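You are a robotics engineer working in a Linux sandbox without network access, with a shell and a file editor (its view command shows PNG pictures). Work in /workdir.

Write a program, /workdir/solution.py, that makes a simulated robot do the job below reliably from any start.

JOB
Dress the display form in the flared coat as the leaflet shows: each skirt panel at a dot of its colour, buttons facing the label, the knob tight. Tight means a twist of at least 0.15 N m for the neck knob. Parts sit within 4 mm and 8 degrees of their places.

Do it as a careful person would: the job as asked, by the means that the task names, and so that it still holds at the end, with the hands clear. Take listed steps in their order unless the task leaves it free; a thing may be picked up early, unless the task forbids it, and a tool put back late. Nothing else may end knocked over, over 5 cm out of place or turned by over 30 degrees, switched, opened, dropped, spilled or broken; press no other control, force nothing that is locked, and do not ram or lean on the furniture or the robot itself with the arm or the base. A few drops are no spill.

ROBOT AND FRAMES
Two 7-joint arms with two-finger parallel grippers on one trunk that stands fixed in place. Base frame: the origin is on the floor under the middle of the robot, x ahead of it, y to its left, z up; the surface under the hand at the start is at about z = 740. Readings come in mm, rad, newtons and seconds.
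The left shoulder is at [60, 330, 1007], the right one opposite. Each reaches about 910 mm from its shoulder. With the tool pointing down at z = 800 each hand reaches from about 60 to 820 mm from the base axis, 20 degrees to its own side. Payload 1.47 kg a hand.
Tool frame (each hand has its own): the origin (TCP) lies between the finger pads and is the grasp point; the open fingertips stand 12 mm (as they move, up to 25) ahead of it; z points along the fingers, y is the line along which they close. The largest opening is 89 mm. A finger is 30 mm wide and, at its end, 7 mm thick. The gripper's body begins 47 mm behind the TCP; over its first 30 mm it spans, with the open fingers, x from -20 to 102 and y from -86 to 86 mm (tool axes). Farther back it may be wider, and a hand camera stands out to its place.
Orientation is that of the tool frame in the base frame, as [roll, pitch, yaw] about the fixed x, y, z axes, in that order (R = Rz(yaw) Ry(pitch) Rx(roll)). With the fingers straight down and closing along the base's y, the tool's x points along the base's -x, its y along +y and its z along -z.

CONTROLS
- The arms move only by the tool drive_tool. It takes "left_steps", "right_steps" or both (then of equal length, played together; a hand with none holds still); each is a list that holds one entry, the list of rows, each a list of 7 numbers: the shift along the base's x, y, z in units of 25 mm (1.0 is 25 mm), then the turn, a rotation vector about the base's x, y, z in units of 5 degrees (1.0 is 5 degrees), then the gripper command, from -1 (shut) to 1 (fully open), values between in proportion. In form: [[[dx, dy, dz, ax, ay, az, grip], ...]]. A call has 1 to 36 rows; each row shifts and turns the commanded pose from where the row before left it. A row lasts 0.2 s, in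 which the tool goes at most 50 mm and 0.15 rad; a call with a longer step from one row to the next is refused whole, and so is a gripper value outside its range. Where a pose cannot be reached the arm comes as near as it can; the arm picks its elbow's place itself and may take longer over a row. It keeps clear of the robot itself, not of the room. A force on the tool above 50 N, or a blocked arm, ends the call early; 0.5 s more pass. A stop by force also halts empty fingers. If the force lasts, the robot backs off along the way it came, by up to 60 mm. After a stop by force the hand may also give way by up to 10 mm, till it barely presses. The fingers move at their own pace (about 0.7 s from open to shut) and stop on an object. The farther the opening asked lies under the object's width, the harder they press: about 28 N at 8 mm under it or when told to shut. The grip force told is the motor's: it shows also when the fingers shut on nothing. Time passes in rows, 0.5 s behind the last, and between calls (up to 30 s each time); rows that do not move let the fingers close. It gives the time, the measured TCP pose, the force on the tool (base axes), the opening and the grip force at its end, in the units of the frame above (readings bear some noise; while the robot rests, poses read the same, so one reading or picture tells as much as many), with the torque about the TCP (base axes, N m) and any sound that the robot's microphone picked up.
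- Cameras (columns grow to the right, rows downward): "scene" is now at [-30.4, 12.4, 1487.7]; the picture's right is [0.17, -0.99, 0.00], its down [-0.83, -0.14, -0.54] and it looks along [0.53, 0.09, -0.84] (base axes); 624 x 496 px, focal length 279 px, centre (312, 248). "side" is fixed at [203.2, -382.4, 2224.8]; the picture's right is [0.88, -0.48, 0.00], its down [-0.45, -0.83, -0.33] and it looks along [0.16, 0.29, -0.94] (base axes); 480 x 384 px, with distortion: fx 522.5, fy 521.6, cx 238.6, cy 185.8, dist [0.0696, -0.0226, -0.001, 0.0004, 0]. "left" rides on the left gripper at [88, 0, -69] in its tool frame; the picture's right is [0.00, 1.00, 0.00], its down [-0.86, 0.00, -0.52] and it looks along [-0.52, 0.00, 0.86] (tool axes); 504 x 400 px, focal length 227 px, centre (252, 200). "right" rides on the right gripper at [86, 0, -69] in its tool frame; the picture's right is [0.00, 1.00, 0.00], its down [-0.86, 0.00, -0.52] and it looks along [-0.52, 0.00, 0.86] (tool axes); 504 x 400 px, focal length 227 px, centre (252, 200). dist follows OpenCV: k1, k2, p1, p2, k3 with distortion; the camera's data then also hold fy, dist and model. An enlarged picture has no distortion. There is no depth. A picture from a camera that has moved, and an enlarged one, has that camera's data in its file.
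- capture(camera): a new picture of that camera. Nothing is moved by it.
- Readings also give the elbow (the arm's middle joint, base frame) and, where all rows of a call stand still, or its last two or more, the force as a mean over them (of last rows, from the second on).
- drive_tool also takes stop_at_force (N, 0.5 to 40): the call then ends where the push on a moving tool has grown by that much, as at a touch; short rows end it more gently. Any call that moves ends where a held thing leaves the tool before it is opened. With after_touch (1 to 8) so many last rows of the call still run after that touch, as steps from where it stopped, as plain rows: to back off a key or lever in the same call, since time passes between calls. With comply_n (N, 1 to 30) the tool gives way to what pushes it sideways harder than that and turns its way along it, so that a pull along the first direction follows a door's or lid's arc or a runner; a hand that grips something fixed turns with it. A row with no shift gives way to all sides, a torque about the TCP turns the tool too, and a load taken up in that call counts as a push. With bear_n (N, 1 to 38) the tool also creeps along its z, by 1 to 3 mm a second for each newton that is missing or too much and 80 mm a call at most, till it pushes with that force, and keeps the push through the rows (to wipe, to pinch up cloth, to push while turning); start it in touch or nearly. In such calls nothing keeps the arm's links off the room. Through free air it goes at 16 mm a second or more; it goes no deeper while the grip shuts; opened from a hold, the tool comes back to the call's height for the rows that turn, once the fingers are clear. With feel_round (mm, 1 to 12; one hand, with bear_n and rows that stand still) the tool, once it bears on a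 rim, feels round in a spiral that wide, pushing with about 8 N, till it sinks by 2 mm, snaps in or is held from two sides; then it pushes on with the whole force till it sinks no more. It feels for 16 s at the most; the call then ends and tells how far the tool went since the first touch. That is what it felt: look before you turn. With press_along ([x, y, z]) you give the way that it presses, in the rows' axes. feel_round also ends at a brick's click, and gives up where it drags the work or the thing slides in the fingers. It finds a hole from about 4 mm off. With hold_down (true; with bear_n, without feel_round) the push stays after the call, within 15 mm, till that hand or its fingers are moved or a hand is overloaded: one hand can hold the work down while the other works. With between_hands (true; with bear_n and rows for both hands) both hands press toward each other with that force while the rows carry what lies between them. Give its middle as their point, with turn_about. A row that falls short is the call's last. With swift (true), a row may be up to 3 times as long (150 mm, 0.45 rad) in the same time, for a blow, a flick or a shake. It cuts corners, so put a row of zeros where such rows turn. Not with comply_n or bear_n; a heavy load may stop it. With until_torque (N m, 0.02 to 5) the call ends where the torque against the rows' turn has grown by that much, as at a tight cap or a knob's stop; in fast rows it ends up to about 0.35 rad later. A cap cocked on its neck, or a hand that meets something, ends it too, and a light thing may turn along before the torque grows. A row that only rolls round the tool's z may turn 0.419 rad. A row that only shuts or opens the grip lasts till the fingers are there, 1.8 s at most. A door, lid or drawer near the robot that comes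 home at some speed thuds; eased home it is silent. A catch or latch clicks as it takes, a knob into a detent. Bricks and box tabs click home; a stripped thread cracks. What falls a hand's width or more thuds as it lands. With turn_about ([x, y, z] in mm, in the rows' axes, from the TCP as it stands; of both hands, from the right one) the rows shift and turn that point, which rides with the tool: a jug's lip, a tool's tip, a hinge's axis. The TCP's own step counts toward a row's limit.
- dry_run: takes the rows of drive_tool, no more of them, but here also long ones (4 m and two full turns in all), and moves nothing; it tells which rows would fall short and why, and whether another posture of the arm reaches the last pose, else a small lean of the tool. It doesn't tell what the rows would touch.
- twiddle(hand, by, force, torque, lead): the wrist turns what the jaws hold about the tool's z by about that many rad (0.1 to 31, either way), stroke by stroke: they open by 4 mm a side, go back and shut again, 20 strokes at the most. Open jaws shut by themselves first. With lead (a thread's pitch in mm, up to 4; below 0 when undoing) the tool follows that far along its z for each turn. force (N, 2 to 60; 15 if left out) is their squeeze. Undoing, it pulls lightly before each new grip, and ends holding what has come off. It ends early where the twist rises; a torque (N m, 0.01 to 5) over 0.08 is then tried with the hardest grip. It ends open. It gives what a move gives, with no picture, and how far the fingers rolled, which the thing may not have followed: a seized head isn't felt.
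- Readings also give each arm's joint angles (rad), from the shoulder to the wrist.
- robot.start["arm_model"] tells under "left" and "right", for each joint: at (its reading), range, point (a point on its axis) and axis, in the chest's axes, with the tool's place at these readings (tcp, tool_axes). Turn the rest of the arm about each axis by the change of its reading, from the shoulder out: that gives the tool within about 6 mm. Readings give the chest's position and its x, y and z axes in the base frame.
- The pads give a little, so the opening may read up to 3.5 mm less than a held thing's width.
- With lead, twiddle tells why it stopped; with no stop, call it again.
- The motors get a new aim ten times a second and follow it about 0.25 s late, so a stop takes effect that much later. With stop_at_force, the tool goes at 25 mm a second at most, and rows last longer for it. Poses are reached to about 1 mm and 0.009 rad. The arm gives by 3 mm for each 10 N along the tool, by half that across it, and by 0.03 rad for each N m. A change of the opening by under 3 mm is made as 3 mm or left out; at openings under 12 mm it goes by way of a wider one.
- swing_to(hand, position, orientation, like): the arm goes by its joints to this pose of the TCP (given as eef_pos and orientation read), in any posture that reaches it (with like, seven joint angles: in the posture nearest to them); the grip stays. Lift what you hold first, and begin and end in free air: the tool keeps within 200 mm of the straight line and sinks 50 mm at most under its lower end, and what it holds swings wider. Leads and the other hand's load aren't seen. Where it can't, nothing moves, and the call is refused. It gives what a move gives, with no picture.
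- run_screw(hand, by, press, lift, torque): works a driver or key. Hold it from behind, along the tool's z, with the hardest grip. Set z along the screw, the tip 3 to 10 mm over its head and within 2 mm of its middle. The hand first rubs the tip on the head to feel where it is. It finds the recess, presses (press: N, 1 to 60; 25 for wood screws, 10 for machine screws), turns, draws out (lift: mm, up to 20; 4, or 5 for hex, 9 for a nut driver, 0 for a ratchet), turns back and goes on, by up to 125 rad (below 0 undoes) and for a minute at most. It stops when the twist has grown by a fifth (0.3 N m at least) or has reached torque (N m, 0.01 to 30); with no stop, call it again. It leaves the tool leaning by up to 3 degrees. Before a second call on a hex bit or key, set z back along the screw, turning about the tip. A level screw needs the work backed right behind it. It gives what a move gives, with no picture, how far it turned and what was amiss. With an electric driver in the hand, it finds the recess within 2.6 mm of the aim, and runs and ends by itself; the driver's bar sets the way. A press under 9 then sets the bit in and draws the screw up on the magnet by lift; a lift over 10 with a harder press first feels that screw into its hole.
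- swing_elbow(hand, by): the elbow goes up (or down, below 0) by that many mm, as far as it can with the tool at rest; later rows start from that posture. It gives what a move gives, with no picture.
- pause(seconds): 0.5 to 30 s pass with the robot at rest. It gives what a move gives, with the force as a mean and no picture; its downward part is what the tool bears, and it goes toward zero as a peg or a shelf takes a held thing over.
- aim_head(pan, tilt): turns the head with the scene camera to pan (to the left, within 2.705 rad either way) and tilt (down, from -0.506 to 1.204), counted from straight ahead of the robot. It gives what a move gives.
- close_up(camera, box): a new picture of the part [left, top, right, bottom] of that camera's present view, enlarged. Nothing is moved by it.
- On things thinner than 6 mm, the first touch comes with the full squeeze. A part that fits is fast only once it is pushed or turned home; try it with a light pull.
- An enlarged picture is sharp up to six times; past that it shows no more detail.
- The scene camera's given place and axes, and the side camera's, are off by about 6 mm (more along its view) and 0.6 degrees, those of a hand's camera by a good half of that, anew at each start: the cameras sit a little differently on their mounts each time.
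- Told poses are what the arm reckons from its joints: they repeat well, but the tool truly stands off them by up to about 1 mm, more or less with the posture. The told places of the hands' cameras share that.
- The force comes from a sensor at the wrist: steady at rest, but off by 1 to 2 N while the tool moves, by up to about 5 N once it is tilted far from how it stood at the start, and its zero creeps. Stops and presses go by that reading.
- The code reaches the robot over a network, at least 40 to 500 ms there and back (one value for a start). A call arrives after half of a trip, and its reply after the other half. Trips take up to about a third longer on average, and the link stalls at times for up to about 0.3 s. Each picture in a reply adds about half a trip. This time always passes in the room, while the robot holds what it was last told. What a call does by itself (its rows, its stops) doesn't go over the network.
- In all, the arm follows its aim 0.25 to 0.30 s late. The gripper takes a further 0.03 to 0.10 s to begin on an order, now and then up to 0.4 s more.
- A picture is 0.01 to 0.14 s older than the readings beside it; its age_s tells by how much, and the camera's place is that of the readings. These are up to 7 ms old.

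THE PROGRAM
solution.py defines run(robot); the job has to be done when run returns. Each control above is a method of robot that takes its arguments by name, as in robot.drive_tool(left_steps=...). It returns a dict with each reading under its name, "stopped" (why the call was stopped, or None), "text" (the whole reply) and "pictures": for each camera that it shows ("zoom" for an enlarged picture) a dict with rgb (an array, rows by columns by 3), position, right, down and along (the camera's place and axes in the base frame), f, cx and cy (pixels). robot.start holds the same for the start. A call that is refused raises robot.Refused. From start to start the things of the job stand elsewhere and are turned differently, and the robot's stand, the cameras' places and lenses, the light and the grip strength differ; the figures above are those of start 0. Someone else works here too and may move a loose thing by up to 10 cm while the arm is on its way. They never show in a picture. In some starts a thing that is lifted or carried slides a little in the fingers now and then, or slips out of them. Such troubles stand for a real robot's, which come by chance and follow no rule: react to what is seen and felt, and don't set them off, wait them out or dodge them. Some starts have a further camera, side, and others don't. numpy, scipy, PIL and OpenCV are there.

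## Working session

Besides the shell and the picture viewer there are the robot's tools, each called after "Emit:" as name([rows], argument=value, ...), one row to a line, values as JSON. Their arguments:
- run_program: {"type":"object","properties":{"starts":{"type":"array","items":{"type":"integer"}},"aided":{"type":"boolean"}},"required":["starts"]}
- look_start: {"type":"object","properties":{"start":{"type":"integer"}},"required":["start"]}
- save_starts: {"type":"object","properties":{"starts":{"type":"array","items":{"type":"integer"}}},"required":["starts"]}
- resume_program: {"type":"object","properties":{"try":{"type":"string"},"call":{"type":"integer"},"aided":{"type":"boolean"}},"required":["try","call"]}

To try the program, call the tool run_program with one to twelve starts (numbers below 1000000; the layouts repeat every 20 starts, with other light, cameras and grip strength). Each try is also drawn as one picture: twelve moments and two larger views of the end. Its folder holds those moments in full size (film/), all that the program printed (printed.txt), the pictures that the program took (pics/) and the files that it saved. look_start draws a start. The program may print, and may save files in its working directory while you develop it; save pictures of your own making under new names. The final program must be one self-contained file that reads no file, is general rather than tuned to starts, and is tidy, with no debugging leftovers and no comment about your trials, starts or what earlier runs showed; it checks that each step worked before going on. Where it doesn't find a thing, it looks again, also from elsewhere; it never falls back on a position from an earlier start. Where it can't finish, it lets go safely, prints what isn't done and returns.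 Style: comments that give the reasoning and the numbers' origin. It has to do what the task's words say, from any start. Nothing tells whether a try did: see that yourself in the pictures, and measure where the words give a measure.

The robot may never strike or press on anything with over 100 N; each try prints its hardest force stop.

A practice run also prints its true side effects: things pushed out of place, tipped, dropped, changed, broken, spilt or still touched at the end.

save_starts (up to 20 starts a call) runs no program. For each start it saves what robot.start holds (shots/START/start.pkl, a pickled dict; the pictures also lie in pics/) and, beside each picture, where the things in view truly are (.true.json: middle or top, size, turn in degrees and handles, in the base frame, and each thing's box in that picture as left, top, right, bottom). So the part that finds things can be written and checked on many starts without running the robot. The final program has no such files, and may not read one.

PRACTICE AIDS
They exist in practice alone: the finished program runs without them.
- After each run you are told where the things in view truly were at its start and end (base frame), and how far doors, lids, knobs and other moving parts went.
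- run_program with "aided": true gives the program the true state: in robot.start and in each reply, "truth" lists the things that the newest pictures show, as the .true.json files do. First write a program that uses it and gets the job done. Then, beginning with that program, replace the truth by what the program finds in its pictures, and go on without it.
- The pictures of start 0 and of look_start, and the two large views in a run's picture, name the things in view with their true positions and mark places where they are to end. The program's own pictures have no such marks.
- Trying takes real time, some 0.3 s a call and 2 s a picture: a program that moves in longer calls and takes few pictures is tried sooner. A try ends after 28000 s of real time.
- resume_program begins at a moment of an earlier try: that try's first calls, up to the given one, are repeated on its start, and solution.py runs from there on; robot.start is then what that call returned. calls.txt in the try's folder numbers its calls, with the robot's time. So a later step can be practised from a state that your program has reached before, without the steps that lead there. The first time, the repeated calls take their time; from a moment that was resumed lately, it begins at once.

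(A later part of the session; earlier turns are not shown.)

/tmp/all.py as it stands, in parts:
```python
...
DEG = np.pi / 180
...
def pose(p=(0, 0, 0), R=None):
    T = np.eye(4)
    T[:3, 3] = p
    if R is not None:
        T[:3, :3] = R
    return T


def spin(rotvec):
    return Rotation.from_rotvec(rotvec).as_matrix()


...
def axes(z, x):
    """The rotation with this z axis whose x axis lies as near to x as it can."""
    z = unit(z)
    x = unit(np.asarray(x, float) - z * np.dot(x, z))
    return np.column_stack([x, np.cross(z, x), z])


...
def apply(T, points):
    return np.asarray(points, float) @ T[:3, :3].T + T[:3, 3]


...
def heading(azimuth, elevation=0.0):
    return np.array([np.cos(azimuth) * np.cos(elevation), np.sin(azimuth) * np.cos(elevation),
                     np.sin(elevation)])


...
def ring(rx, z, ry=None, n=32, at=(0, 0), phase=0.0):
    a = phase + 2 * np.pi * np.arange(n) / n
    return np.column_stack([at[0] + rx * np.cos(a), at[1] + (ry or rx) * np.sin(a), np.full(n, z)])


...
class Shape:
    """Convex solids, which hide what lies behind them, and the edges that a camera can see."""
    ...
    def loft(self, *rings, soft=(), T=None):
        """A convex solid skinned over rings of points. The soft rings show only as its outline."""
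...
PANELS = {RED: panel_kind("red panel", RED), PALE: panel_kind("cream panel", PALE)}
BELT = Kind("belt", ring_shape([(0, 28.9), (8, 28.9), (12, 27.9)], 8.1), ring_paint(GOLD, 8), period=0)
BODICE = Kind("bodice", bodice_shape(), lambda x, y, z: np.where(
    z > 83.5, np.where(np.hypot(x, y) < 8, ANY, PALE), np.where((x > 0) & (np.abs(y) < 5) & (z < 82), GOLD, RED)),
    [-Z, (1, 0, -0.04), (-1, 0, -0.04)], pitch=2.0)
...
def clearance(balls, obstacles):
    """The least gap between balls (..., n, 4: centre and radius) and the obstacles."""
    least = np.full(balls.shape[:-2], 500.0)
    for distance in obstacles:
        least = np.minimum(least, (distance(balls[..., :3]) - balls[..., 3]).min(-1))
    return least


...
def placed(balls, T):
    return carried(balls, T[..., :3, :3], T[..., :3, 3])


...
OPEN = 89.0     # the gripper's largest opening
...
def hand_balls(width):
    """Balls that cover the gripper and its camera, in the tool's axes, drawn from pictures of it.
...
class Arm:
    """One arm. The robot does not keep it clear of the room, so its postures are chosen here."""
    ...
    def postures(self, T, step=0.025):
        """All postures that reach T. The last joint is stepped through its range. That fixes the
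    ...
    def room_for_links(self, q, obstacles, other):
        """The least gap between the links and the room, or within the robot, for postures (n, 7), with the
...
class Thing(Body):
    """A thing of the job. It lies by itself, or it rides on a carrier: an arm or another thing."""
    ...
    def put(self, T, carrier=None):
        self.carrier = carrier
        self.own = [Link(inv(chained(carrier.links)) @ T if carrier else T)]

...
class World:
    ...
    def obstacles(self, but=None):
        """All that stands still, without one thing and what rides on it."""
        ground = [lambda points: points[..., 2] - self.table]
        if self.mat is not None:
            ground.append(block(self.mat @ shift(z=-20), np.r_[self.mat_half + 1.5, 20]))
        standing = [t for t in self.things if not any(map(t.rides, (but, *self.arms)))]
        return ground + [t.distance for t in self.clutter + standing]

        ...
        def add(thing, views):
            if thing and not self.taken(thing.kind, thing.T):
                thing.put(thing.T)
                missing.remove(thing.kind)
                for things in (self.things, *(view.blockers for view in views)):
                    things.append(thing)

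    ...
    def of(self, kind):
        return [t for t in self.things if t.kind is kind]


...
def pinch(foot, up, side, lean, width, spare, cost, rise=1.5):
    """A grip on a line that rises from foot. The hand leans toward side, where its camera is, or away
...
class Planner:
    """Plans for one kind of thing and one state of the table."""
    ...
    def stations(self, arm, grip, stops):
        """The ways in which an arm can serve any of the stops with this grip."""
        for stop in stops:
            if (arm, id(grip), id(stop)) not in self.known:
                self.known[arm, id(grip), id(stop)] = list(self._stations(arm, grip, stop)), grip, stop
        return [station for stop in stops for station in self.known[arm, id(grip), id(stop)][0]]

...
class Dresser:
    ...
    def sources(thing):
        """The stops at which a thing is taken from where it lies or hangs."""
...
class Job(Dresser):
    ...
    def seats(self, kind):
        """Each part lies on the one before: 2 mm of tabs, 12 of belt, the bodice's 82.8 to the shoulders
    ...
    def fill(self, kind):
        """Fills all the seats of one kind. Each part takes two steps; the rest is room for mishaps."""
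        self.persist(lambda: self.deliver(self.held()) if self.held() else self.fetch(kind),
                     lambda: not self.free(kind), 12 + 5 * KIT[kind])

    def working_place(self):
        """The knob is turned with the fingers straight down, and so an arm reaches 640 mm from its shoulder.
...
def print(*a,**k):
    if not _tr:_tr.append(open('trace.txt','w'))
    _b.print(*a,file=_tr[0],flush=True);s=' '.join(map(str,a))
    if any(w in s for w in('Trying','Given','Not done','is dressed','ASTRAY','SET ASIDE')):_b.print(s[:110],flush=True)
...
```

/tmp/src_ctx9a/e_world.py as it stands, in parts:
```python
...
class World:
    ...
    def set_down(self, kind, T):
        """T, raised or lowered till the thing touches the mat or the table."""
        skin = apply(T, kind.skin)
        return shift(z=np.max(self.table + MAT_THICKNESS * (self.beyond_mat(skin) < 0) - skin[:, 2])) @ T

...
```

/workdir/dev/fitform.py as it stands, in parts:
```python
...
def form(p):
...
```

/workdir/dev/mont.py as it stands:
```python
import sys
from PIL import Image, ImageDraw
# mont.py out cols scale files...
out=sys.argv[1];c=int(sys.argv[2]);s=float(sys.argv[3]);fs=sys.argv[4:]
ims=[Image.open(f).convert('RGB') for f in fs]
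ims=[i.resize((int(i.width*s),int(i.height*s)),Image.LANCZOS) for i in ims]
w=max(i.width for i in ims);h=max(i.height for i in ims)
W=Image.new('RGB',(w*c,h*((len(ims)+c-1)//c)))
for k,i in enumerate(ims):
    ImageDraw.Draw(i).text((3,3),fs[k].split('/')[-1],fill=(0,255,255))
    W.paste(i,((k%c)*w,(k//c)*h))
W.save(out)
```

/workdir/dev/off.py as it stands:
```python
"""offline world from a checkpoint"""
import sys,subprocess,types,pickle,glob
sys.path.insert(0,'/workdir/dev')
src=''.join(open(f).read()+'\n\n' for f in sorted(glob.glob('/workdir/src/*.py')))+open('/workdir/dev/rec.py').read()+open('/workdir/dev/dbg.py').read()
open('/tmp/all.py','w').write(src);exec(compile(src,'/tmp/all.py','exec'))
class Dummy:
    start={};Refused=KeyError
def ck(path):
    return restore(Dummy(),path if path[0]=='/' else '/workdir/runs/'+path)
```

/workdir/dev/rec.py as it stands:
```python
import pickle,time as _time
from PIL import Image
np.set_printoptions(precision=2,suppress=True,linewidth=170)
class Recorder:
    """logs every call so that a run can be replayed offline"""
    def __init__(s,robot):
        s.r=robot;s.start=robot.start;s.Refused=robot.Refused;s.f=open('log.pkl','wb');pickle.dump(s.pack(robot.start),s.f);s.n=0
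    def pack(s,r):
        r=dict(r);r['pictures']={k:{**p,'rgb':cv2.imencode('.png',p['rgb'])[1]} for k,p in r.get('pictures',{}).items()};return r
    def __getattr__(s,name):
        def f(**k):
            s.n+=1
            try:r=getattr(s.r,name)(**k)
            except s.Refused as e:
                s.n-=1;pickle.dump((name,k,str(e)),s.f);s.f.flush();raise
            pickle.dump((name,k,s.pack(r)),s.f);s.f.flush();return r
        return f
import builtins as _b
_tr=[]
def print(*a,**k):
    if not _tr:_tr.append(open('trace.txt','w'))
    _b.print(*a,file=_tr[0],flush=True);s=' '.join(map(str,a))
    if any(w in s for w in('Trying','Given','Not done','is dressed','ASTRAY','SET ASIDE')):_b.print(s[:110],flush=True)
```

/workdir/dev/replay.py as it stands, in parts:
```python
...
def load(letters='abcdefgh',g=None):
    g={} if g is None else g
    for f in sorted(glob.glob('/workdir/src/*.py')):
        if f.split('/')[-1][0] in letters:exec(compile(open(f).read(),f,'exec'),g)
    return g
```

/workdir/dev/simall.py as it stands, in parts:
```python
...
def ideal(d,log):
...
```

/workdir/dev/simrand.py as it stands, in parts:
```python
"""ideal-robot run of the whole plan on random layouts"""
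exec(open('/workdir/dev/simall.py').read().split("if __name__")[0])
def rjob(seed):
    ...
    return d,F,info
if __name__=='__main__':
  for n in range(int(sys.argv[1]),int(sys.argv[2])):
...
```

```bash
cut -c1-330 /tmp/sr/a.txt | grep -E "FAILED|NOROUTE|\*"
```

```text
0 [660. 110.] bod[-181, 424] bel[60, -393] col[-180, -65] nec[-5, -419] kno[-152, -380] 49 turn0 reL0 reL0 reL0 turn144 reL0 reL0 turn-144 crR0 crR0 crL1 crL0 turn-108 crR5 turn108 beR0 boL1 slL4 slL2 coL0 neR6 knR0* knL0
2 [660.  10.] bod[-176, 407] bel[-44, -380] col[144, -378] nec[-157, -439] kno[43, -361] 69 turn0 reL4 reL0 reR9 turn144 reL0 reL0 turn-144 crR4 crR0 crR0 crL2 turn-72 crR0 turn72 beR0 boL1 slL33 slL3 coR2 neR2 knR0* knL0
4 [610. 160.] bod[147, 487] bel[110, -393] col[-44, -367] nec[52, -351] kno[-73, -427] 117 reL0 reL0 reL0 turn144 reL0 reL0 turn-144 crR0 crR0 crL0 crL0 turn-108 crR0 turn108 beR0 boL2* boL0 slL3 slL3 coL2 neR6 knR0* knL0
5 [610. 160.] bod[-15, 481] bel[-178, -345] col[-43, -348] nec[-58, -398] kno[-1, -421] 149 reL0 reL0 reL0 turn144 reL0 reL0 turn-144 crR0 crR0 crL0 crL0 turn-108 crR0 turn108 beL0 boL0 slL3 slL3 coL2 neL2 knR0* knL0
7 [660. 110.] bod[92, 479] bel[-39, -397] col[82, -385] nec[-191, 3] kno[-108, -449] 134 turn0 reL0 reL0 reL0 turn144 reL0 reL0 turn-144 crR0 crR0 crL1 crL0 turn-108 crR5 turn108 beR0 boL10 slL4 slL2 coR6 neL0 knR2* knL0
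8 [610.  10.] bod[-83, 482] bel[-158, -400] col[124, -434] nec[21, -403] kno[-34, -375] 85 reL0 reL0 reL10 turn144 reL0 reL0 turn-144 crR0 crR0 crR0 crL9 turn-72 crR0 turn72 beR0 boL1 slL33 slL2 coR2 neR2 knR0* knL0
9 [560. 160.] bod[126, 383] bel[-193, -363] col[-85, -376] nec[114, -354] kno[128, -441] 110 reL0 reL0 reL0 reL2 turn144 reL0 turn-144 crL0 crR0 crR1(2) crL0 turn-108 crL0 turn108 beL0 boL0 slL2 slL2 coL0 neR2 knR0* knL0
10 [610. 160.] bod[226, 396]L bel[-77, -390] col[132, -435] nec[17, -415] kno[-143, -436] 101 reL0 reL0 reL0 turn144 reL0 reL0 turn-144 crR0 crR0 crL0 crL0 turn-144 crL0 turn144 beR0 FAILED no plan bodice
12 [610.  10.] bod[92, 530]L bel[-5, -439] col[-129, -380] nec[113, -443] kno[37, -368] 379 turn0 reL0 reL0 reR1 turn144 reL0 reL0 turn-144 crR0 crR0 crR0 crL1 turn-72 crR0 turn72 beR0 boL27* boL1 slL4 slL2 coR0 neR0 knR0
13 [660. 160.] bod[-32, 529]L bel[-14, -438] col[-108, -368] nec[-182, 93] kno[-169, -349] 107 reL0 reL0 reL0 turn144 reL0 reL0 turn-144 crR0 crL0 crL1 crR1(5) turn-180 crR13* crR0 turn-180 beR0 boL22* boL1 slL6 slL4 coL2 neL0 knL0
14 [460. 160.] bod[219, 303]L bel[68, -347] col[-74, -371] nec[61, -430] kno[-45, -445] 65 reL0 reL1 reR2 reL0 reL0 crL0 crR0 crL0 crR9 crL2 beR0 boL51* boL22 slL2 slL2 coL0 neR0 knR0
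15 [660. 110.] bod[-27, 534]L bel[100, -392] col[11, -424] nec[-135, -423] kno[-75, -401] 146 turn0 reL0 reL0 reL0 turn144 reL0 reL0 turn-144 crR0 crR0 crL1 crL0 turn-108 crR5 turn108 beR0 boL8 slL4 slL2 coR6 neR6 knR0* knL0
16 [560.  60.] bod[216, 380]L bel[48, -434] col[150, -380] nec[-98, -350] kno[-52, -435] 265 reL0 reL0 reL1 turn144 reL0 reL0 turn-144 crL0 crR0 crR0 crL0 turn-72 crR0 turn72 beR0 boL48* boR28* boL0 slL4 slL2 coR0 neR0 knR0
17 [610. 160.] bod[0, 481] bel[63, -448] col[-166, -345] nec[-189, -67] kno[3, -403] 63 reL0 reL0 reL0 turn144 reL0 reL0 turn-144 crR0 crR0 crL0 crL0 turn-108 crR0 turn108 beR0 boL0 slL3 slL3 coL0 neL0 knR0* knL0
18 [660.  10.] bod[-97, 442] bel[7, -400] col[63, -355] nec[-186, -373] kno[113, -408] 60 turn0 reL4 reL0 reR9 turn144 reL0 reL0 turn-144 crR4 crR0 crR0 crL2 turn-72 crR0 turn72 beR0 boL1 slL33 slL3 coR2 neR2 knR2* knL0
20 [660.  10.] bod[232, 345]L bel[-100, -418] col[-186, -82] nec[21, -392] kno[-166, -435] 67 turn0 reL4 reL0 reR9 turn144 reL0 reL0 turn-144 crR4 crR0 crR0 crL2 turn-72 crR0 turn72 beR0 boL28* boR1 slL33 slL3 coL0 neR2 knR0* knL0
25 [560. -40.] bod[218, 323]L bel[126, -413] col[-5, -387] nec[-50, -411] kno[-169, -419] 172 reL0 reL0 reR0 turn144 reL0 reL0 turn-144 crL0 crR0 crR0 turn-180 crR0 crR0 turn-180 beR0 boL48* boL28* boR0 slL34 slL2 coR0 neR0 knR0
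26 [660.  60.] bod[-171, 424] bel[-136, -392] col[-75, -349] nec[122, -425] kno[131, -350] 54 turn0 reL0 reL0 reL1 turn144 reL0 reL0 turn-144 crR11 crR0 crR0 crL1 turn-108 crR0 turn108 beR0 boL1 slL4 slL3 coR2 neR2 knR2* knL0
27 [460. 110.] bod[-153, 437] bel[-125, -419] col[-71, -371] nec[-185, -30] kno[-180, -360] 66 reL0 reL0 reL0 reL1 reR1 crR0 crR0 crL0 crR9 crL2 beR0 boL0 slL2 slL2 coL0 NOROUTE-take neR0 knL0
28 [610. 160.] bod[73, 488] bel[-9, -368] col[91, -442] nec[-133, -395] kno[144, -347] 59 reL0 reL0 reL0 turn144 reL0 reL0 turn-144 crR0 crR0 crL0 crL0 turn-108 crR0 turn108 beR0 boL0 slL3 slL3 coR6 neL0 knR0* knL0
29 [660. -40.] bod[-144, 508]L bel[21, -347] col[-130, -362] nec[138, -351] kno[20, -426] 58 turn0 reL11 reL0 reR1 turn144 reL0 reL0 turn-144 crR0 crR0 crR0 crL1 turn-72 crR0 turn72 beR0 boL28* boL19 slL37 slL2 coR0 neR2 knR0
```

```bash
cd /workdir/runs && p(){ n=$1; shift; for k in "$@"; do echo 037_start$n/pics/${k}_zoom.png; done; }; python3 ../dev/mont.py /tmp/m1.png 6 0.5 $(p 162 663 664 679 681 690 691) $(p 166 749 750 752 754 756 759) $(p 170 687 688 697 699 701 710) $(p 174 701 702 704 706 708 710)
```

```text
(no output)
```

View /tmp/m1.png

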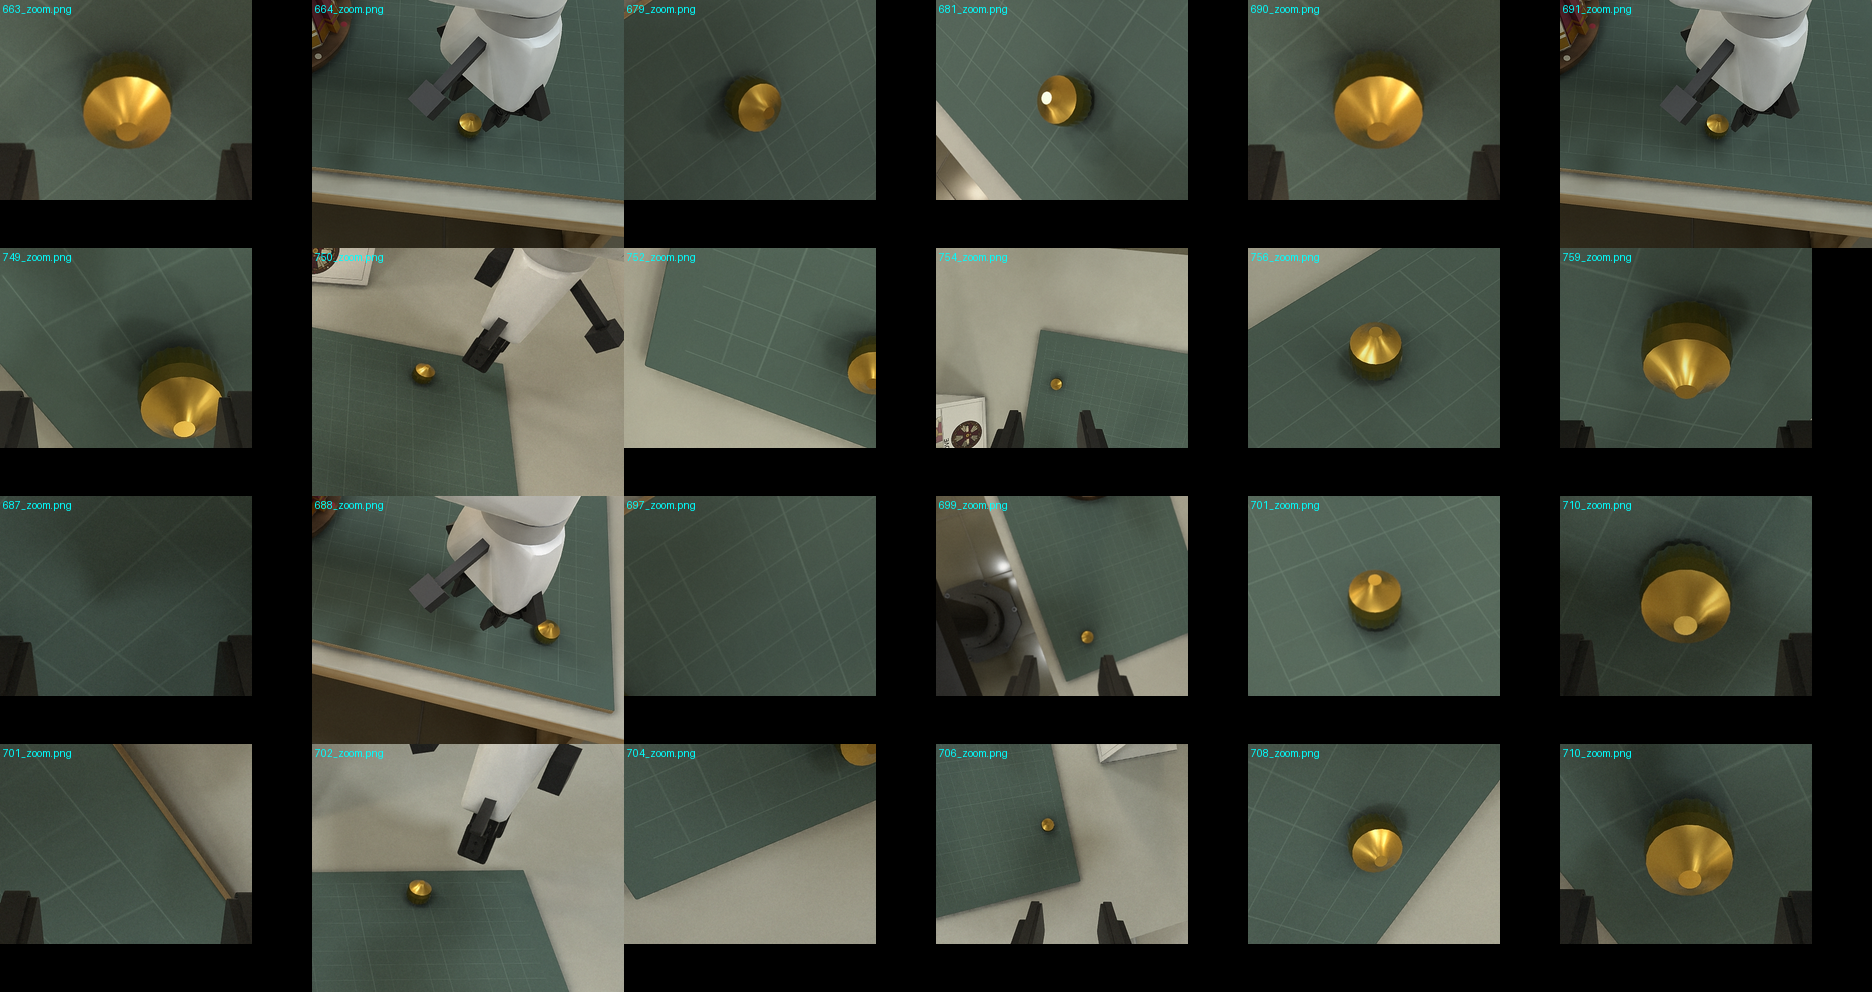

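```bash
cd /workdir/runs && fs=""; for d in 037_start*; do f=$(ls $d/pics/*.png | sort | tail -3 | head -1); cp $f /tmp/end_${d#037_start}.png; fs="$fs /tmp/end_${d#037_start}.png"; done; python3 ../dev/mont.py /tmp/m2.png 4 0.75 $fs
```

```text
(no output)
```

View /tmp/m2.png

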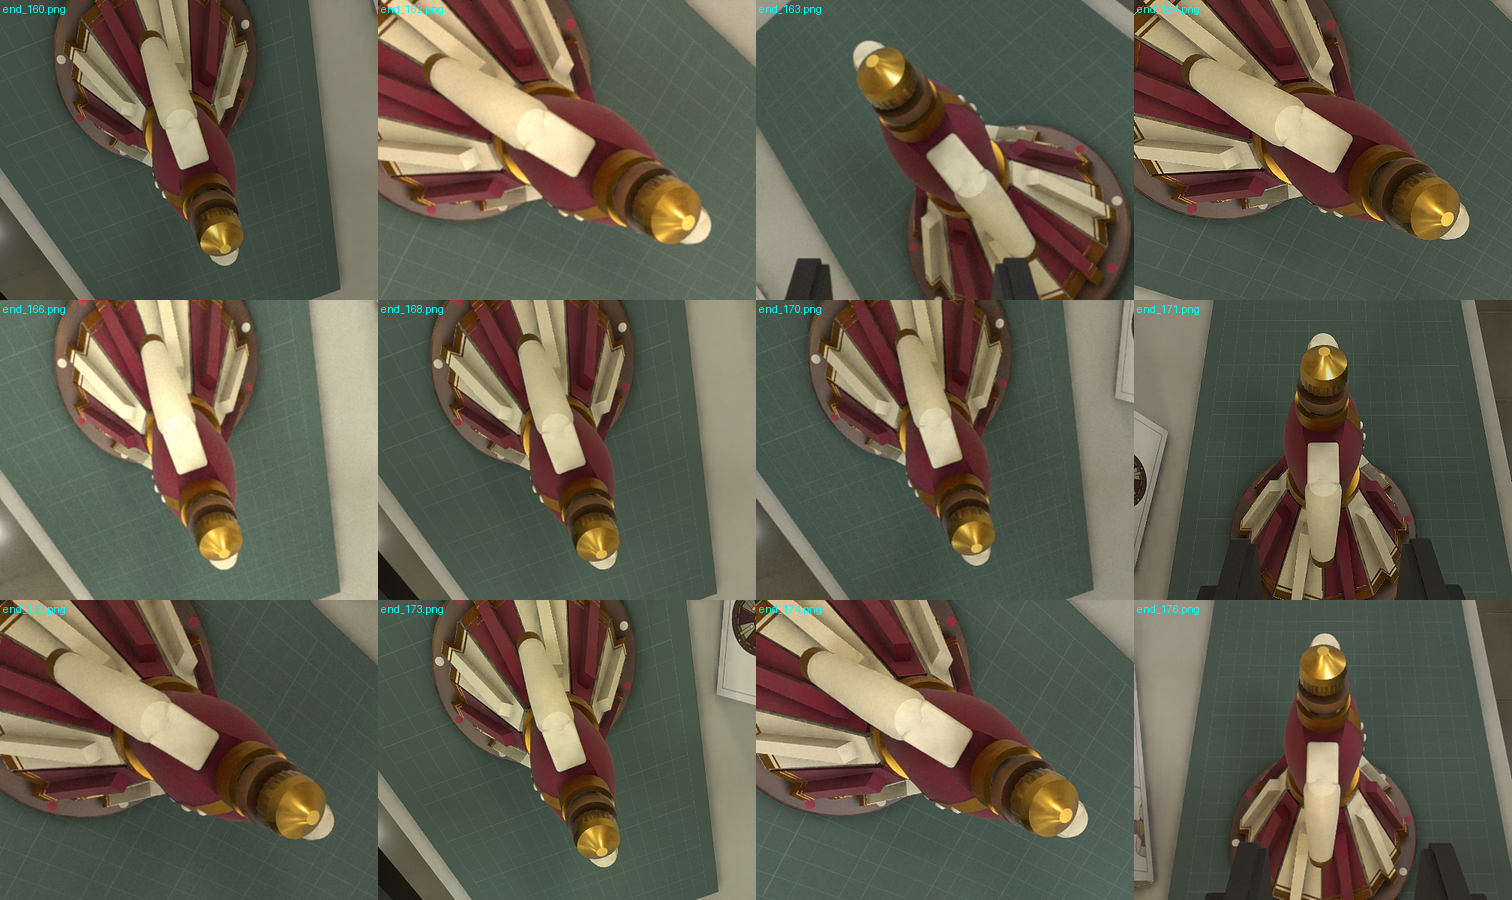

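```bash
cd /workdir && cat > /tmp/t_c.py <<'EOF'
exec(open('/workdir/dev/off.py').read());print=_b.print
seen=set()
for r in sorted(glob.glob('/workdir/runs/0[23]*'),reverse=True):
    n=int(r.split('start')[1].split('_')[0])%20
    cks=sorted(glob.glob(r+'/ck*.pkl'))
    if n in seen or not cks:continue
    try:S=pickle.load(open(cks[0],'rb'))
    except Exception as e:continue
    seen.add(n);mat=S['w']['mat'];F=mat[:3,3]+[20,0,0]
    s=f'{n:2d} F{F[:2].round()} '
    for c in S['clutter']:
        P=c['hoops'][0][0];s+=f' clut{(P.mean(0)-F)[:2].round()} r{np.linalg.norm(P-P.mean(0),axis=1).max():.0f}'
    for k,T,c,_ in S['things']:
        if k=='bodice' and T[2,2]<.9:s+=f' BOD {(apply(T,BODICE.middle)-F)[:2].round()} neck az {np.arctan2(T[1,2],T[0,2])/DEG:.0f} up {T[2,:3].round(2)}'
        if k=='knob':s+=f' knob {(T[:3,3]-F)[:2].round()}'
    print(s)
EOF
python3 /tmp/t_c.py | sort -n; wc -l /tmp/sr/a.txt; grep -E "FAILED|NOROUTE" /tmp/sr/a.txt | cut -c1-330
```

```text
 0 F[510. 110.]  clut[338. 528.] r149 clut[375. -49.] r252 knob [ 130. -358.]
 1 F[659. 159.]  clut[346. 534.] r152 clut[349. -40.] r252 knob [ 144. -384.]
 2 F[560. 110.]  clut[338. 518.] r146 clut[377. -61.] r252 knob [ 134. -348.]
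 3 F[610.  60.]  clut[336. 516.] r149 clut[382. -80.] r252 knob [  98. -359.] BOD [-74. 514.] neck az 49 up [ 0.99 -0.15  0.04]
 4 F[610.  10.]  clut[354. 527.] r162 clut[373.   7.] r252 knob [ 150. -350.]
 5 F[509.  60.]  clut[335. 514.] r145 clut[389.  36.] r252 knob [  91. -402.]
 6 F[609.  60.]  clut[343. 525.] r142 clut[371. -31.] r252 knob [ 119. -388.] BOD [-97. 524.] neck az 113 up [-0.99 -0.13  0.04]
 7 F[460.  60.]  clut[326. 508.] r150 clut[380. -35.] r252 knob [  69. -399.]
 8 F[460. -40.]  clut[312. 496.] r116 clut[258.  25.] r250 knob [ 153. -366.]
 9 F[610.  60.]  clut[345. 521.] r146 clut[346.  10.] r252 knob [ 135. -342.] BOD [227. 310.] neck az -8 up [0.91 0.41 0.04]
10 F[560. 160.]  clut[335. 525.] r149 clut[372.  76.] r252 knob [  84. -394.]
11 F[510. 159.]  clut[327. 519.] r155 clut[336.  69.] r252 BOD [-52. 401.] neck az 143 up [-0.38  0.86  0.34] knob [ 157. -378.]
12 F[510. -40.]  clut[331. 512.] r140 clut[384. -29.] r252 knob [  86. -385.]
13 F[460. -40.]  clut[333. 511.] r136 clut[348.  88.] r252 knob [  98. -359.] BOD [ -3. 529.] neck az 86 up [-0.99 -0.15  0.04]
14 F[558.  10.]  clut[356. 518.] r151 clut[387.  13.] r252 knob [ 148. -372.]
15 F[560.  60.]  clut[341. 525.] r150 clut[369.  41.] r252 knob [  98. -359.] BOD [232. 375.] neck az 5 up [ 0.94 -0.35  0.04]
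16 F[608.  85.]  clut[340. 540.] r151 clut[363. -99.] r252 knob [-173.   32.]
17 F[658.  10.]  clut[335. 519.] r148 clut[375. -99.] r252 knob [ 119. -358.]
34 /tmp/sr/a.txt
10 [610. 160.] bod[226, 396]L bel[-77, -390] col[132, -435] nec[17, -415] kno[-143, -436] 101 reL0 reL0 reL0 turn144 reL0 reL0 turn-144 crR0 crR0 crL0 crL0 turn-144 crL0 turn144 beR0 FAILED no plan bodice
27 [460. 110.] bod[-153, 437] bel[-125, -419] col[-71, -371] nec[-185, -30] kno[-180, -360] 66 reL0 reL0 reL0 reL1 reR1 crR0 crR0 crL0 crR9 crL2 beR0 boL0 slL2 slL2 coL0 NOROUTE-take neR0 knL0
```

```bash
cd /workdir && pkill -f simrand.py; cat > dev/simbod.py <<'EOF'
"""ideal-robot run of the bodice step, for toppled bodices"""
exec(open('/workdir/dev/simrand.py').read().split("if __name__")[0])
def bjob(seed):
    d,F,info=rjob(seed);w=d.world;rng=np.random.default_rng(seed+999)
    w.things.remove(w.of(BODICE)[0])
    w.clutter[0]=Shape().loft(ring(125,740,at=(F[0]+340,F[1]+522),n=12),ring(94,815,at=(F[0]+340,F[1]+522),n=12))
    while True:
        if seed%2:p=np.array([rng.uniform(222,238),rng.uniform(290,420)]);az=rng.uniform(-40,40)
        else:p=np.array([rng.uniform(-170,160),rng.uniform(508,535)]);az=rng.uniform(45,135)
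        roll=rng.uniform(-25,25)+180*rng.integers(2)
        R=axes(heading(az*DEG,2.3*DEG),Z)@spin(Z*roll*DEG)
        T=w.set_down(BODICE,pose(np.r_[F+p,770],R)@pose(-BODICE.middle))
        hull=np.column_stack([apply(T,BODICE.hull),np.zeros(len(BODICE.hull))])
        if clearance(hull,[t.distance for t in w.things+w.clutter])>0:break
    w.things.append(Thing(BODICE,T))
    d.home=d.working_place();w.form.put(d.home)
    for K in (*PANELS.values(),BELT):
        for t,s in zip(w.of(K),d.seats(K)):t.put(s.base.T@s.T,w.form);t.seat=s;t.sits=True
    return d,F,f'{p.round().astype(int).tolist()} az{az:.0f} roll{roll:.0f} reach{np.linalg.norm(F+p-[60,330]):.0f}'
if __name__=='__main__':
  for n in (range(*map(int,sys.argv[1].split(':'))) if ':' in sys.argv[1] else map(int,sys.argv[1:])):
    d,F,info=bjob(n);log=[];ideal(d,log);t0=time.time()
    try:d.fill(BODICE)
    except Failed as e:log.append('FAILED '+str(e))
    print(n,F,info,round(time.time()-t0),*log,flush=True)
EOF
cd /tmp/sr; export OMP_NUM_THREADS=1 OPENBLAS_NUM_THREADS=1; (timeout 560 python3 /workdir/dev/simbod.py 0:60:2 > b0.txt 2>&1 &); timeout 560 python3 /workdir/dev/simbod.py 1:60:2 > b1.txt 2>&1; cat b0.txt b1.txt | cut -c1-200
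```

```text
Traceback (most recent call last):
  File "/workdir/dev/simbod.py", line 2, in <module>
    exec(open('/workdir/dev/simrand.py').read().split("if __name__")[0])
    ~~~~^^^^^^^^^^^^^^^^^^^^^^^^^^^^^^^^^^^^^^^^^^^^^^^^^^^^^^^^^^^^^^^^
  File "<string>", line 2
    exec(open('/workdir/dev/simall.py').read().split("
                                                     ^
SyntaxError: unterminated string literal (detected at line 2)
Traceback (most recent call last):
  File "/workdir/dev/simbod.py", line 2, in <module>
    exec(open('/workdir/dev/simrand.py').read().split("if __name__")[0])
    ~~~~^^^^^^^^^^^^^^^^^^^^^^^^^^^^^^^^^^^^^^^^^^^^^^^^^^^^^^^^^^^^^^^^
  File "<string>", line 2
    exec(open('/workdir/dev/simall.py').read().split("
                                                     ^
SyntaxError: unterminated string literal (detected at line 2)
```

```bash
cd /workdir && sed -i '2s/.*/exec(open("\/workdir\/dev\/simrand.py").read().rsplit("if __name__",1)[0])/' dev/simbod.py; cd /tmp/sr; export OMP_NUM_THREADS=1 OPENBLAS_NUM_THREADS=1; (timeout 560 python3 /workdir/dev/simbod.py 0:60:2 > b0.txt 2>&1 &); timeout 560 python3 /workdir/dev/simbod.py 1:60:2 > b1.txt 2>&1; cat b0.txt b1.txt | cut -c1-200
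```

```text
Looking again: the bodice has gone astray.
0 [660. 110.] [87, 513] az109 roll13 reach747 0 FAILED no plan bodice
2 [660.  10.] [32, 508] az62 roll18 reach660 14 boL45* boR8
4 [610. 160.] [-108, 515] az90 roll188 reach561 11 boL5* boL0
6 [560.  60.] [-143, 533] az71 roll187 reach444 11 boL28* boL0
8 [610.  10.] [-146, 530] az103 roll-15 reach455 0 boL7
10 [610. 160.] [-151, 517] az49 roll169 reach528 16 boL5* boL0
12 [610.  10.] [-76, 523] az64 roll-21 reach516 1 boL8
14 [460. 160.] [92, 510] az106 roll177 reach598 11 boL4* boL0
16 [560.  60.] [-51, 524] az103 roll160 reach516 7 boL28* boL0
18 [660.  10.] [133, 530] az133 roll5 reach763 2 boL1
20 [660.  10.] [-98, 519] az87 roll16 reach540 1 boL8
22 [610.  10.] [-46, 510] az134 roll161 reach538 10 boL28* boR1
24 [510.  10.] [-58, 532] az127 roll12 reach446 1 boL7
26 [660.  60.] [101, 525] az60 roll-12 reach746 10 boL42* boR8
28 [610. 160.] [-161, 523] az96 roll156 reach526 10 boL4* boL0
30 [460.  10.] [106, 530] az49 roll164 reach548 17 boL4* boL0
Looking again: the bodice has gone astray.
32 [660. -40.] [59, 534] az105 roll189 reach679 0 FAILED no plan bodice
34 [460. -40.] [103, 532] az128 roll6 reach529 6 boL1
36 [510. -40.] [-64, 518] az116 roll202 reach413 5 boL28* boR0
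38 [510.  60.] [-64, 516] az100 roll-2 reach458 1 boL1
40 [560. 110.] [117, 521] az95 roll193 reach686 92 boL49* boR22* boL0
42 [460. 110.] [127, 519] az125 roll-3 reach606 4 boL1
44 [610. -40.] [-115, 511] az81 roll198 reach457 12 boL28* boL1
46 [560. 160.] [110, 516] az110 roll3 reach701 8 boL42* boR7
48 [460.  10.] [13, 519] az75 roll184 reach458 8 boL28* boR0
50 [610. 110.] [-85, 523] az115 roll191 reach555 11 boL28* boL1
52 [660. 110.] [84, 513] az63 roll164 reach745 76 boL48* boR28* boL10
54 [510.  10.] [109, 516] az120 roll-18 reach592 3 boL7
56 [510. 110.] [93, 510] az98 roll175 reach616 9 boL4* boL0
58 [560.  10.] [-38, 521] az74 roll-16 reach504 2 boL7
1 [560.  60.] [230, 368] az-2 roll165 reach737 108 boL51* boL6* boL0
3 [660. -40.] [228, 336] az20 roll174 reach829 77 boL52* boL4* boL19
5 [610. 160.] [222, 307] az-29 roll-6 reach784 10 boL46* boR8
Looking again: the bodice has gone astray.
7 [660. 110.] [227, 368] az-16 roll167 reach841 0 FAILED no plan bodice
9 [560. 160.] [225, 396] az-23 roll24 reach759 6 boL45* boR7
11 [460. -40.] [224, 360] az33 roll204 reach624 22 boL53* boR22
13 [660. 160.] [227, 391] az-21 roll198 reach856 72 boL76* boL5* boL1
Looking again: the bodice has gone astray.
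15 [660. 110.] [229, 366] az32 roll25 reach842 0 FAILED no plan bodice
17 [610. 160.] [226, 348] az-12 roll4 reach796 7 boL57* boR8
Looking again: the bodice has gone astray.
19 [560.  60.] [232, 349] az30 roll196 reach736 0 FAILED no plan bodice
21 [510. 110.] [231, 327] az-34 roll190 reach690 97 boL48* boR28* boL0
23 [460. 110.] [222, 409] az7 roll187 reach650 26 boL51* boL28* boL0
25 [560. -40.] [227, 324] az-10 roll19 reach729 4 boL45* boL7
27 [460. 110.] [225, 367] az-24 roll157 reach642 23 boL60* boL28* boL0
29 [660. -40.] [235, 340] az14 roll-16 reach836 6 boL46* boL8
```

```bash
cd /workdir && cat > /tmp/t_d.py <<'EOF'
exec(open("/workdir/dev/simbod.py").read().rsplit("if __name__",1)[0])
cands={}
for a in range(0,360,15):
    for lean in (0,20,40,60,75,90,-20,-40,-60,-75,-90):
        cands['n',a,lean]=pinch(82.8*Z,Z,heading(a*DEG),lean*DEG,22,16,0,2.5)
for z,width,depth in ((54,77.5,12),(36,71.5,12),(54,77.5,6),(36,71.5,6),(18,64,10),(18,64,4)):
    for s in (1,-1):
        for lean in (0,20,35,50,62,72,-20,-35,-50,-62,-72):
            for way in (1,-1):
                cands['c',z,depth,s,lean,way]=pinch(z*Z-depth*s*X,s*X,way*Z,lean*DEG,width,min(14,OPEN-width),0)
for n in map(int,sys.argv[1:]):
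    d,F,info=bjob(n);w=d.world;b=w.of(BODICE)[0];P=Planner(w,BODICE);src=d.sources(b);print(n,F,info)
    ok=[];why={'reach':0,'clear':0}
    for k,g in cands.items():
        st=P.stations(w.arms[0],g,src)
        if st:ok.append((k,round(float(min(s.cost for s in st)),1)))
    print('  ',ok)
EOF
cd /tmp/sr; export OMP_NUM_THREADS=1 OPENBLAS_NUM_THREADS=1; python3 /tmp/t_d.py 0 32 7 15 19
```

```text
0 [660. 110.] [87, 513] az109 roll13 reach747
   [(('n', 120, -60), 0.2), (('n', 120, -75), 0.0), (('n', 135, -60), 0.3), (('n', 135, -75), 0.1), (('n', 150, -60), 2.2), (('n', 150, -75), 0.4), (('n', 300, 60), 0.6), (('n', 300, 75), 0.3), (('n', 315, 60), 0.3), (('n', 315, 75), 0.1), (('n', 330, 60), 2.2), (('n', 330, 75), 0.4)]
32 [660. -40.] [59, 534] az105 roll189 reach679
   [(('n', 120, 60), 0.6), (('n', 120, 75), 0.0), (('n', 135, 60), 0.0), (('n', 135, 75), 0.0), (('n', 150, 40), 0.3), (('n', 150, 60), 0.0), (('n', 150, 75), 0.0), (('n', 165, 40), 0.8), (('n', 165, 60), 0.2), (('n', 165, 75), 0.0), (('n', 165, 90), 0.0), (('n', 300, -60), 0.3), (('n', 300, -75), 0.0), (('n', 315, -60), 0.0), (('n', 315, -75), 0.0), (('n', 330, -60), 0.0), (('n', 330, -75), 0.0), (('n', 345, -60), 0.2), (('n', 345, -75), 0.0), (('n', 345, -90), 0.0)]
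7 [660. 110.] [227, 368] az-16 roll167 reach841
   [(('c', 18, 10, -1, -35, 1), 3.9), (('c', 18, 4, -1, -35, 1), 3.7)]
15 [660. 110.] [229, 366] az32 roll25 reach842
   []
19 [560.  60.] [232, 349] az30 roll196 reach736
   []
```

```bash
cd /workdir && cat > /tmp/t_e.py <<'EOF'
exec(open("/workdir/dev/simbod.py").read().rsplit("if __name__",1)[0])
for n in map(int,sys.argv[1:]):
    d,F,info=bjob(n);w=d.world;b=w.of(BODICE)[0];arm=w.arms[0];print(n,F,info);obs=w.obstacles(but=b)
    names=['table','mat','cloth','leaf']+[t.kind.name for t in w.things if t is not b]
    s=np.sign(b.T[2,0])
    for z,width,depth in ((54,77.5,12),(54,77.5,6),(36,71.5,6),(18,64,6)):
      for way in (1,-1):
        row=[]
        for lean in (20,28,35,42,50,62,72):
            g=pinch(z*Z-depth*s*X,s*X,way*Z,-way*lean*DEG,width,min(14,OPEN-width),0);tool=b.T@g.T
            balls=placed(hand_balls(g.opening),tool);balls[...,3]+=3*(balls[...,3]>10)
            c=[float(clearance(balls,[o])) for o in obs+[b.distance]];i=int(np.argmin(c))
            q=arm.postures(tool);r=arm.room_for_links(q,obs,Arm.REST).max() if len(q) else None
            row.append(f'{lean}:{(names+["self"])[i][:6]}{c[i]:.0f}/{"-" if r is None else int(r)}')
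        print('  ',z,depth,way,*row)
EOF
cd /tmp/sr; python3 /tmp/t_e.py 19 7 15
```

```text
19 [560.  60.] [232, 349] az30 roll196 reach736
   54 12 1 20:leaf-0/37 28:leaf-3/52 35:leaf-5/48 42:leaf-6/46 50:leaf-7/36 62:leaf-7/38 72:mat-14/28
   54 12 -1 20:leaf-0/37 28:leaf-3/52 35:leaf-5/48 42:leaf-6/45 50:mat-20/36 62:mat-45/38 72:table-56/28
   54 6 1 20:leaf-2/40 28:leaf-4/54 35:leaf-6/52 42:leaf-8/48 50:leaf-9/40 62:leaf-9/41 72:self-11/31
   54 6 -1 20:leaf-2/40 28:leaf-4/54 35:leaf-6/52 42:leaf-8/48 50:mat-14/40 62:mat-39/41 72:table-50/31
   36 6 1 20:leaf-7/55 28:leaf-10/61 35:leaf-12/47 42:leaf-13/48 50:leaf-12/52 62:leaf-10/43 72:leaf-11/35
   36 6 -1 20:leaf-7/55 28:leaf-10/61 35:leaf-12/47 42:leaf-13/48 50:mat-14/52 62:mat-39/43 72:table-51/35
   18 6 1 20:leaf-11/68 28:leaf-9/57 35:leaf-4/60 42:leaf-5/51 50:leaf-5/51 62:leaf-6/47 72:mat-9/35
   18 6 -1 20:leaf-11/68 28:leaf-9/57 35:leaf-4/61 42:leaf-5/51 50:mat-14/51 62:mat-39/47 72:table-51/35
7 [660. 110.] [227, 368] az-16 roll167 reach841
   54 12 1 20:self6/- 28:self7/- 35:self7/- 42:self7/- 50:self5/7 62:sleeve-8/-15 72:sleeve-15/-27
   54 12 -1 20:self6/- 28:self7/- 35:self3/- 42:mat-4/- 50:mat-21/7 62:mat-46/-15 72:table-57/-27
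   54 6 1 20:self7/- 28:self8/- 35:self8/- 42:self8/- 50:self8/10 62:sleeve-8/-13 72:sleeve-15/-25
   54 6 -1 20:self7/- 28:self8/- 35:self6/- 42:mat2/- 50:mat-15/10 62:mat-40/-13 72:table-51/-25
   36 6 1 20:self8/- 28:self9/- 35:self9/- 42:self9/22 50:sleeve-4/5 62:sleeve-16/-13 72:sleeve-28/-18
   36 6 -1 20:sleeve7/- 28:sleeve3/- 35:sleeve-0/- 42:sleeve-3/22 50:mat-14/5 62:mat-40/-13 72:table-51/-18
   18 6 1 20:self7/- 28:self8/- 35:self9/32 42:sleeve2/18 50:sleeve-10/5 62:sleeve-24/-4 72:sleeve-32/-3
   18 6 -1 20:sleeve-3/- 28:sleeve-11/- 35:sleeve-16/32 42:sleeve-21/18 50:sleeve-21/5 62:mat-40/-4 72:table-52/-3
15 [660. 110.] [229, 366] az32 roll25 reach842
   54 12 1 20:table4/- 28:table3/- 35:table3/- 42:table3/- 50:table3/39 62:self-6/29 72:mat-14/27
   54 12 -1 20:table4/- 28:table3/- 35:self3/- 42:mat-3/- 50:mat-19/39 62:mat-43/29 72:table-52/27
   54 6 1 20:leaf7/- 28:leaf8/- 35:leaf5/- 42:leaf6/- 50:leaf6/43 62:self-0/33 72:self-11/29
   54 6 -1 20:leaf7/- 28:leaf8/- 35:leaf5/- 42:mat2/- 50:mat-14/43 62:mat-37/33 72:table-47/29
   36 6 1 20:leaf3/- 28:leaf3/- 35:leaf1/- 42:leaf-1/- 50:leaf-1/57 62:leaf-1/45 72:mat-9/33
   36 6 -1 20:leaf3/- 28:leaf3/- 35:leaf1/- 42:leaf-1/- 50:mat-13/57 62:mat-37/45 72:table-47/33
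   18 6 1 20:leaf0/- 28:leaf-3/- 35:leaf-5/- 42:leaf-6/51 50:leaf-2/48 62:leaf1/46 72:mat-9/33
   18 6 -1 20:leaf0/- 28:leaf-3/- 35:leaf-5/- 42:leaf-6/51 50:mat-13/48 62:mat-37/46 72:table-48/33
```

```bash
cd /workdir/runs && for d in 0[0-3]*; do [ -f $d/solution.py ] || continue; grep -q "CHAOS" $d/solution.py && continue; f=$d/trace.txt; [ -f $f ] || f=$d/printed.txt; n=$(wc -l < $d/calls.txt); [ $n -gt 300 ] || continue; echo "$d $n $(grep -E 'ASTRAY|left the tool' $f | cut -c1-70 | tr '\n' '|' | cut -c1-330)"; done | awk 'NF>2' ; ls -d 0* | wc -l
```

```text
023_start23 336 Trying again: the left arm's swing ended early: stopped (left hand): t|[297 501s] ASTRAY cream panel [426. -15. 928.] left|
024_start45 2224 [403 793s] ASTRAY belt [318. -16. 754.] None|
024_start49 381 [328 644s] ASTRAY cream panel [ 497. -167.  760.] None|
025_start68 647 [237 478s] ASTRAY cream panel [ 333. -198.  760.] None|[267 568s] ASTRAY cream panel [ 334. -198.  760.] None|
026_start63 1164 [679 894s] ASTRAY form [692. -51. 884.] None|[1000 1219s] ASTRAY form [ 766. -164.  887.] None|[1072 1297s] ASTRAY red panel [703. 100. 792.] None|[1093 1325s] ASTRAY form [ 774. -168.  885.] None|
026_start69 497 [422 705s] ASTRAY bodice [842. 372. 763.] None|[431 719s] ASTRAY bodice [835. 369. 766.] None|[435 728s] ASTRAY bodice [836. 369. 766.] None|[439 735s] ASTRAY bodice [836. 368. 766.] None|[443 742s] ASTRAY bodice [836. 369. 766.] None|[447 748s] ASTRAY bodice [836. 368. 767.] None|[451 754s] ASTRAY bodice [836. 369. 766.] None|[
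026_start81 607 [509 931s] ASTRAY sleeve [720. 556. 815.] None|
026_start95 513 [438 844s] ASTRAY bodice [791. 435. 767.] None|[445 859s] ASTRAY bodice [791. 436. 766.] None|[449 868s] ASTRAY bodice [791. 436. 766.] None|[455 885s] ASTRAY bodice [791. 435. 766.] None|[459 892s] ASTRAY bodice [791. 436. 767.] None|[463 903s] ASTRAY bodice [791. 435. 766.] None|[467 910s] ASTRAY bodice [791. 436. 766.] None|[
028_start101 681 [452 797s] ASTRAY bodice [815. 568. 803.] None|[558 953s] ASTRAY collar [ 660. -268.  761.] None|
028_start109 723 [469 852s] ASTRAY bodice [843. 372. 763.] None|[481 873s] ASTRAY bodice [837. 370. 766.] None|[513 936s] ASTRAY bodice [ 477. -115.  776.] None|
028_start117 776 [471 969s] ASTRAY bodice [936. 437. 765.] None|
028_start63 913 [544 1010s] ASTRAY form [613.  59. 885.] None|[548 1042s] ASTRAY form [612.  60. 885.] None|[785 1439s] ASTRAY collar [ 458. -332.  755.] None|
030_start125 668 [590 1043s] ASTRAY neck disc [ 451. -215.  754.] None|
030_start129 714 Trying again: the right arm's swing ended early: stopped (right hand):|[267 525s] ASTRAY cream panel [ 478. -134.  805.] right|[496 1027s] ASTRAY bodice [ 475. -117.  776.] None|
030_start133 613 [490 971s] ASTRAY collar [ 265. -463.  755.] None|[534 1058s] ASTRAY neck disc [ 428. -446.  756.] None|
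034_start2 380 [301 567s] ASTRAY red panel [572. 264. 760.] None|[307 575s] ASTRAY red panel [502. 171. 777.] None|[332 626s] ASTRAY form [560. 110. 884.] None|[339 653s] ASTRAY form [590.  80. 884.] None|[364 711s] ASTRAY form [591.  80. 884.] None|[368 724s] ASTRAY form [591.  79. 884.] None|
036_start147 653 [599]    stopped: row 10 (right hand): the held thing left the tool; t|[599 1117s] ASTRAY knob [ 531. -339.  807.] right|
036_start149 705 [470 922s] ASTRAY bodice [ 479. -126.  776.] None|
036_start155 731 [451 976s] ASTRAY bodice [792. 436. 768.] None|Trying again: the left arm's swing ended early: stopped (left hand): t|[466 1069s] ASTRAY bodice [599. 244. 927.] left|[529 1244s] ASTRAY bodice [ 429. -125.  799.] None|
113
```

```bash
cd /workdir/runs && awk '{printf "%s:%s:%s ", $1,$2,substr($4,1,5)}' 037_start166/calls.txt | tr ' ' '\n' | sed -n 520,625p | tr '\n' ' '; echo; ls 037_start166/pics/*.png | xargs -n1 basename | sed 's/_zoom.png//' | awk '$1>560 && $1<690' | tr '\n' ' '
```

```text
520:938.3:drive 521:939.9:drive 522:942.5:drive 523:942.5:close 524:942.7:close 525:947.0:swing 526:948.6:swing 527:948.7:close 528:948.8:close 529:953.0:drive 530:953.0:close 531:953.1:close 532:960.5:drive 533:960.6:close 534:960.7:close 535:964.0:drive 536:965.6:drive 537:965.7:close 538:965.8:close 539:996.9:drive 540:999.9:swing 541:1003.1:swing 542:1006.2:swing 543:1007.5:swing 544:1010.1:swing 545:1011.8:swing 546:1014.2:swing 547:1014.3:close 548:1014.4:close 549:1016.5:drive 550:1018.7:drive 551:1019.7:drive 552:1021.3:drive 553:1022.6:drive 554:1022.7:close 555:1022.8:close 556:1028.4:swing 557:1030.7:swing 558:1032.8:swing 559:1034.8:swing 560:1036.9:swing 561:1036.9:close 562:1039.2:drive 563:1041.0:drive 564:1042.1:drive 565:1043.7:drive 566:1045.6:swing 567:1048.6:swing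 568:1050.0:swing 569:1051.5:swing 570:1054.0:swing 571:1056.3:swing 572:1056.4:close 573:1058.6:swing 574:1058.7:close 575:1062.1:swing 576:1062.2:close 577:1065.8:drive 578:1070.3:swing 579:1070.3:close 580:1070.5:close 581:1072.4:drive 582:1074.6:drive 583:1075.6:drive 584:1078.0:drive 585:1078.1:close 586:1078.2:close 587:1084.0:swing 588:1087.1:swing 589:1089.8:swing 590:1091.0:swing 591:1091.1:close 592:1091.2:close 593:1092.2:close 594:1092.3:close 595:1093.6:swing 596:1094.5:swing 597:1094.6:close 598:1094.7:close 599:1097.3:drive 600:1097.4:close 601:1097.5:close 602:1103.3:drive 603:1103.4:close 604:1103.5:close 605:1105.7:drive 606:1105.7:close 607:1105.9:close 608:1107.7:drive 609:1109.3:drive 610:1109.4:close 611:1109.5:close 612:1112.0:swing 613:1113.8:swing 614:1116.0:swing 615:1118.2:swing 616:1120.2:swing 617:1122.6:swing 618:1124.8:swing 619:1124.9:close 620:1127.2:swing 621:1129.5:swing 622:1132.1:swing 623:1134.6:swing 624:1134.7:close 625:1137.2:swing 
561 564 565 569 570 575 576 579 580 582 583 585 586 589 590 600 601 607 608 616 628 630 632 635 636 641 642 647 648 649 650 653 654 656 657 659 660 663 664 667 668 676 681 684 688 689 
```

```bash
cd /workdir/runs && p(){ n=$1; shift; for k in "$@"; do echo 037_start$n/pics/${k}_zoom.png; done; }; python3 ../dev/mont.py /tmp/m1.png 5 0.5 $(p 166 600 601 607 608 616 628 630 632 635 641)
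```

```text
(no output)
```

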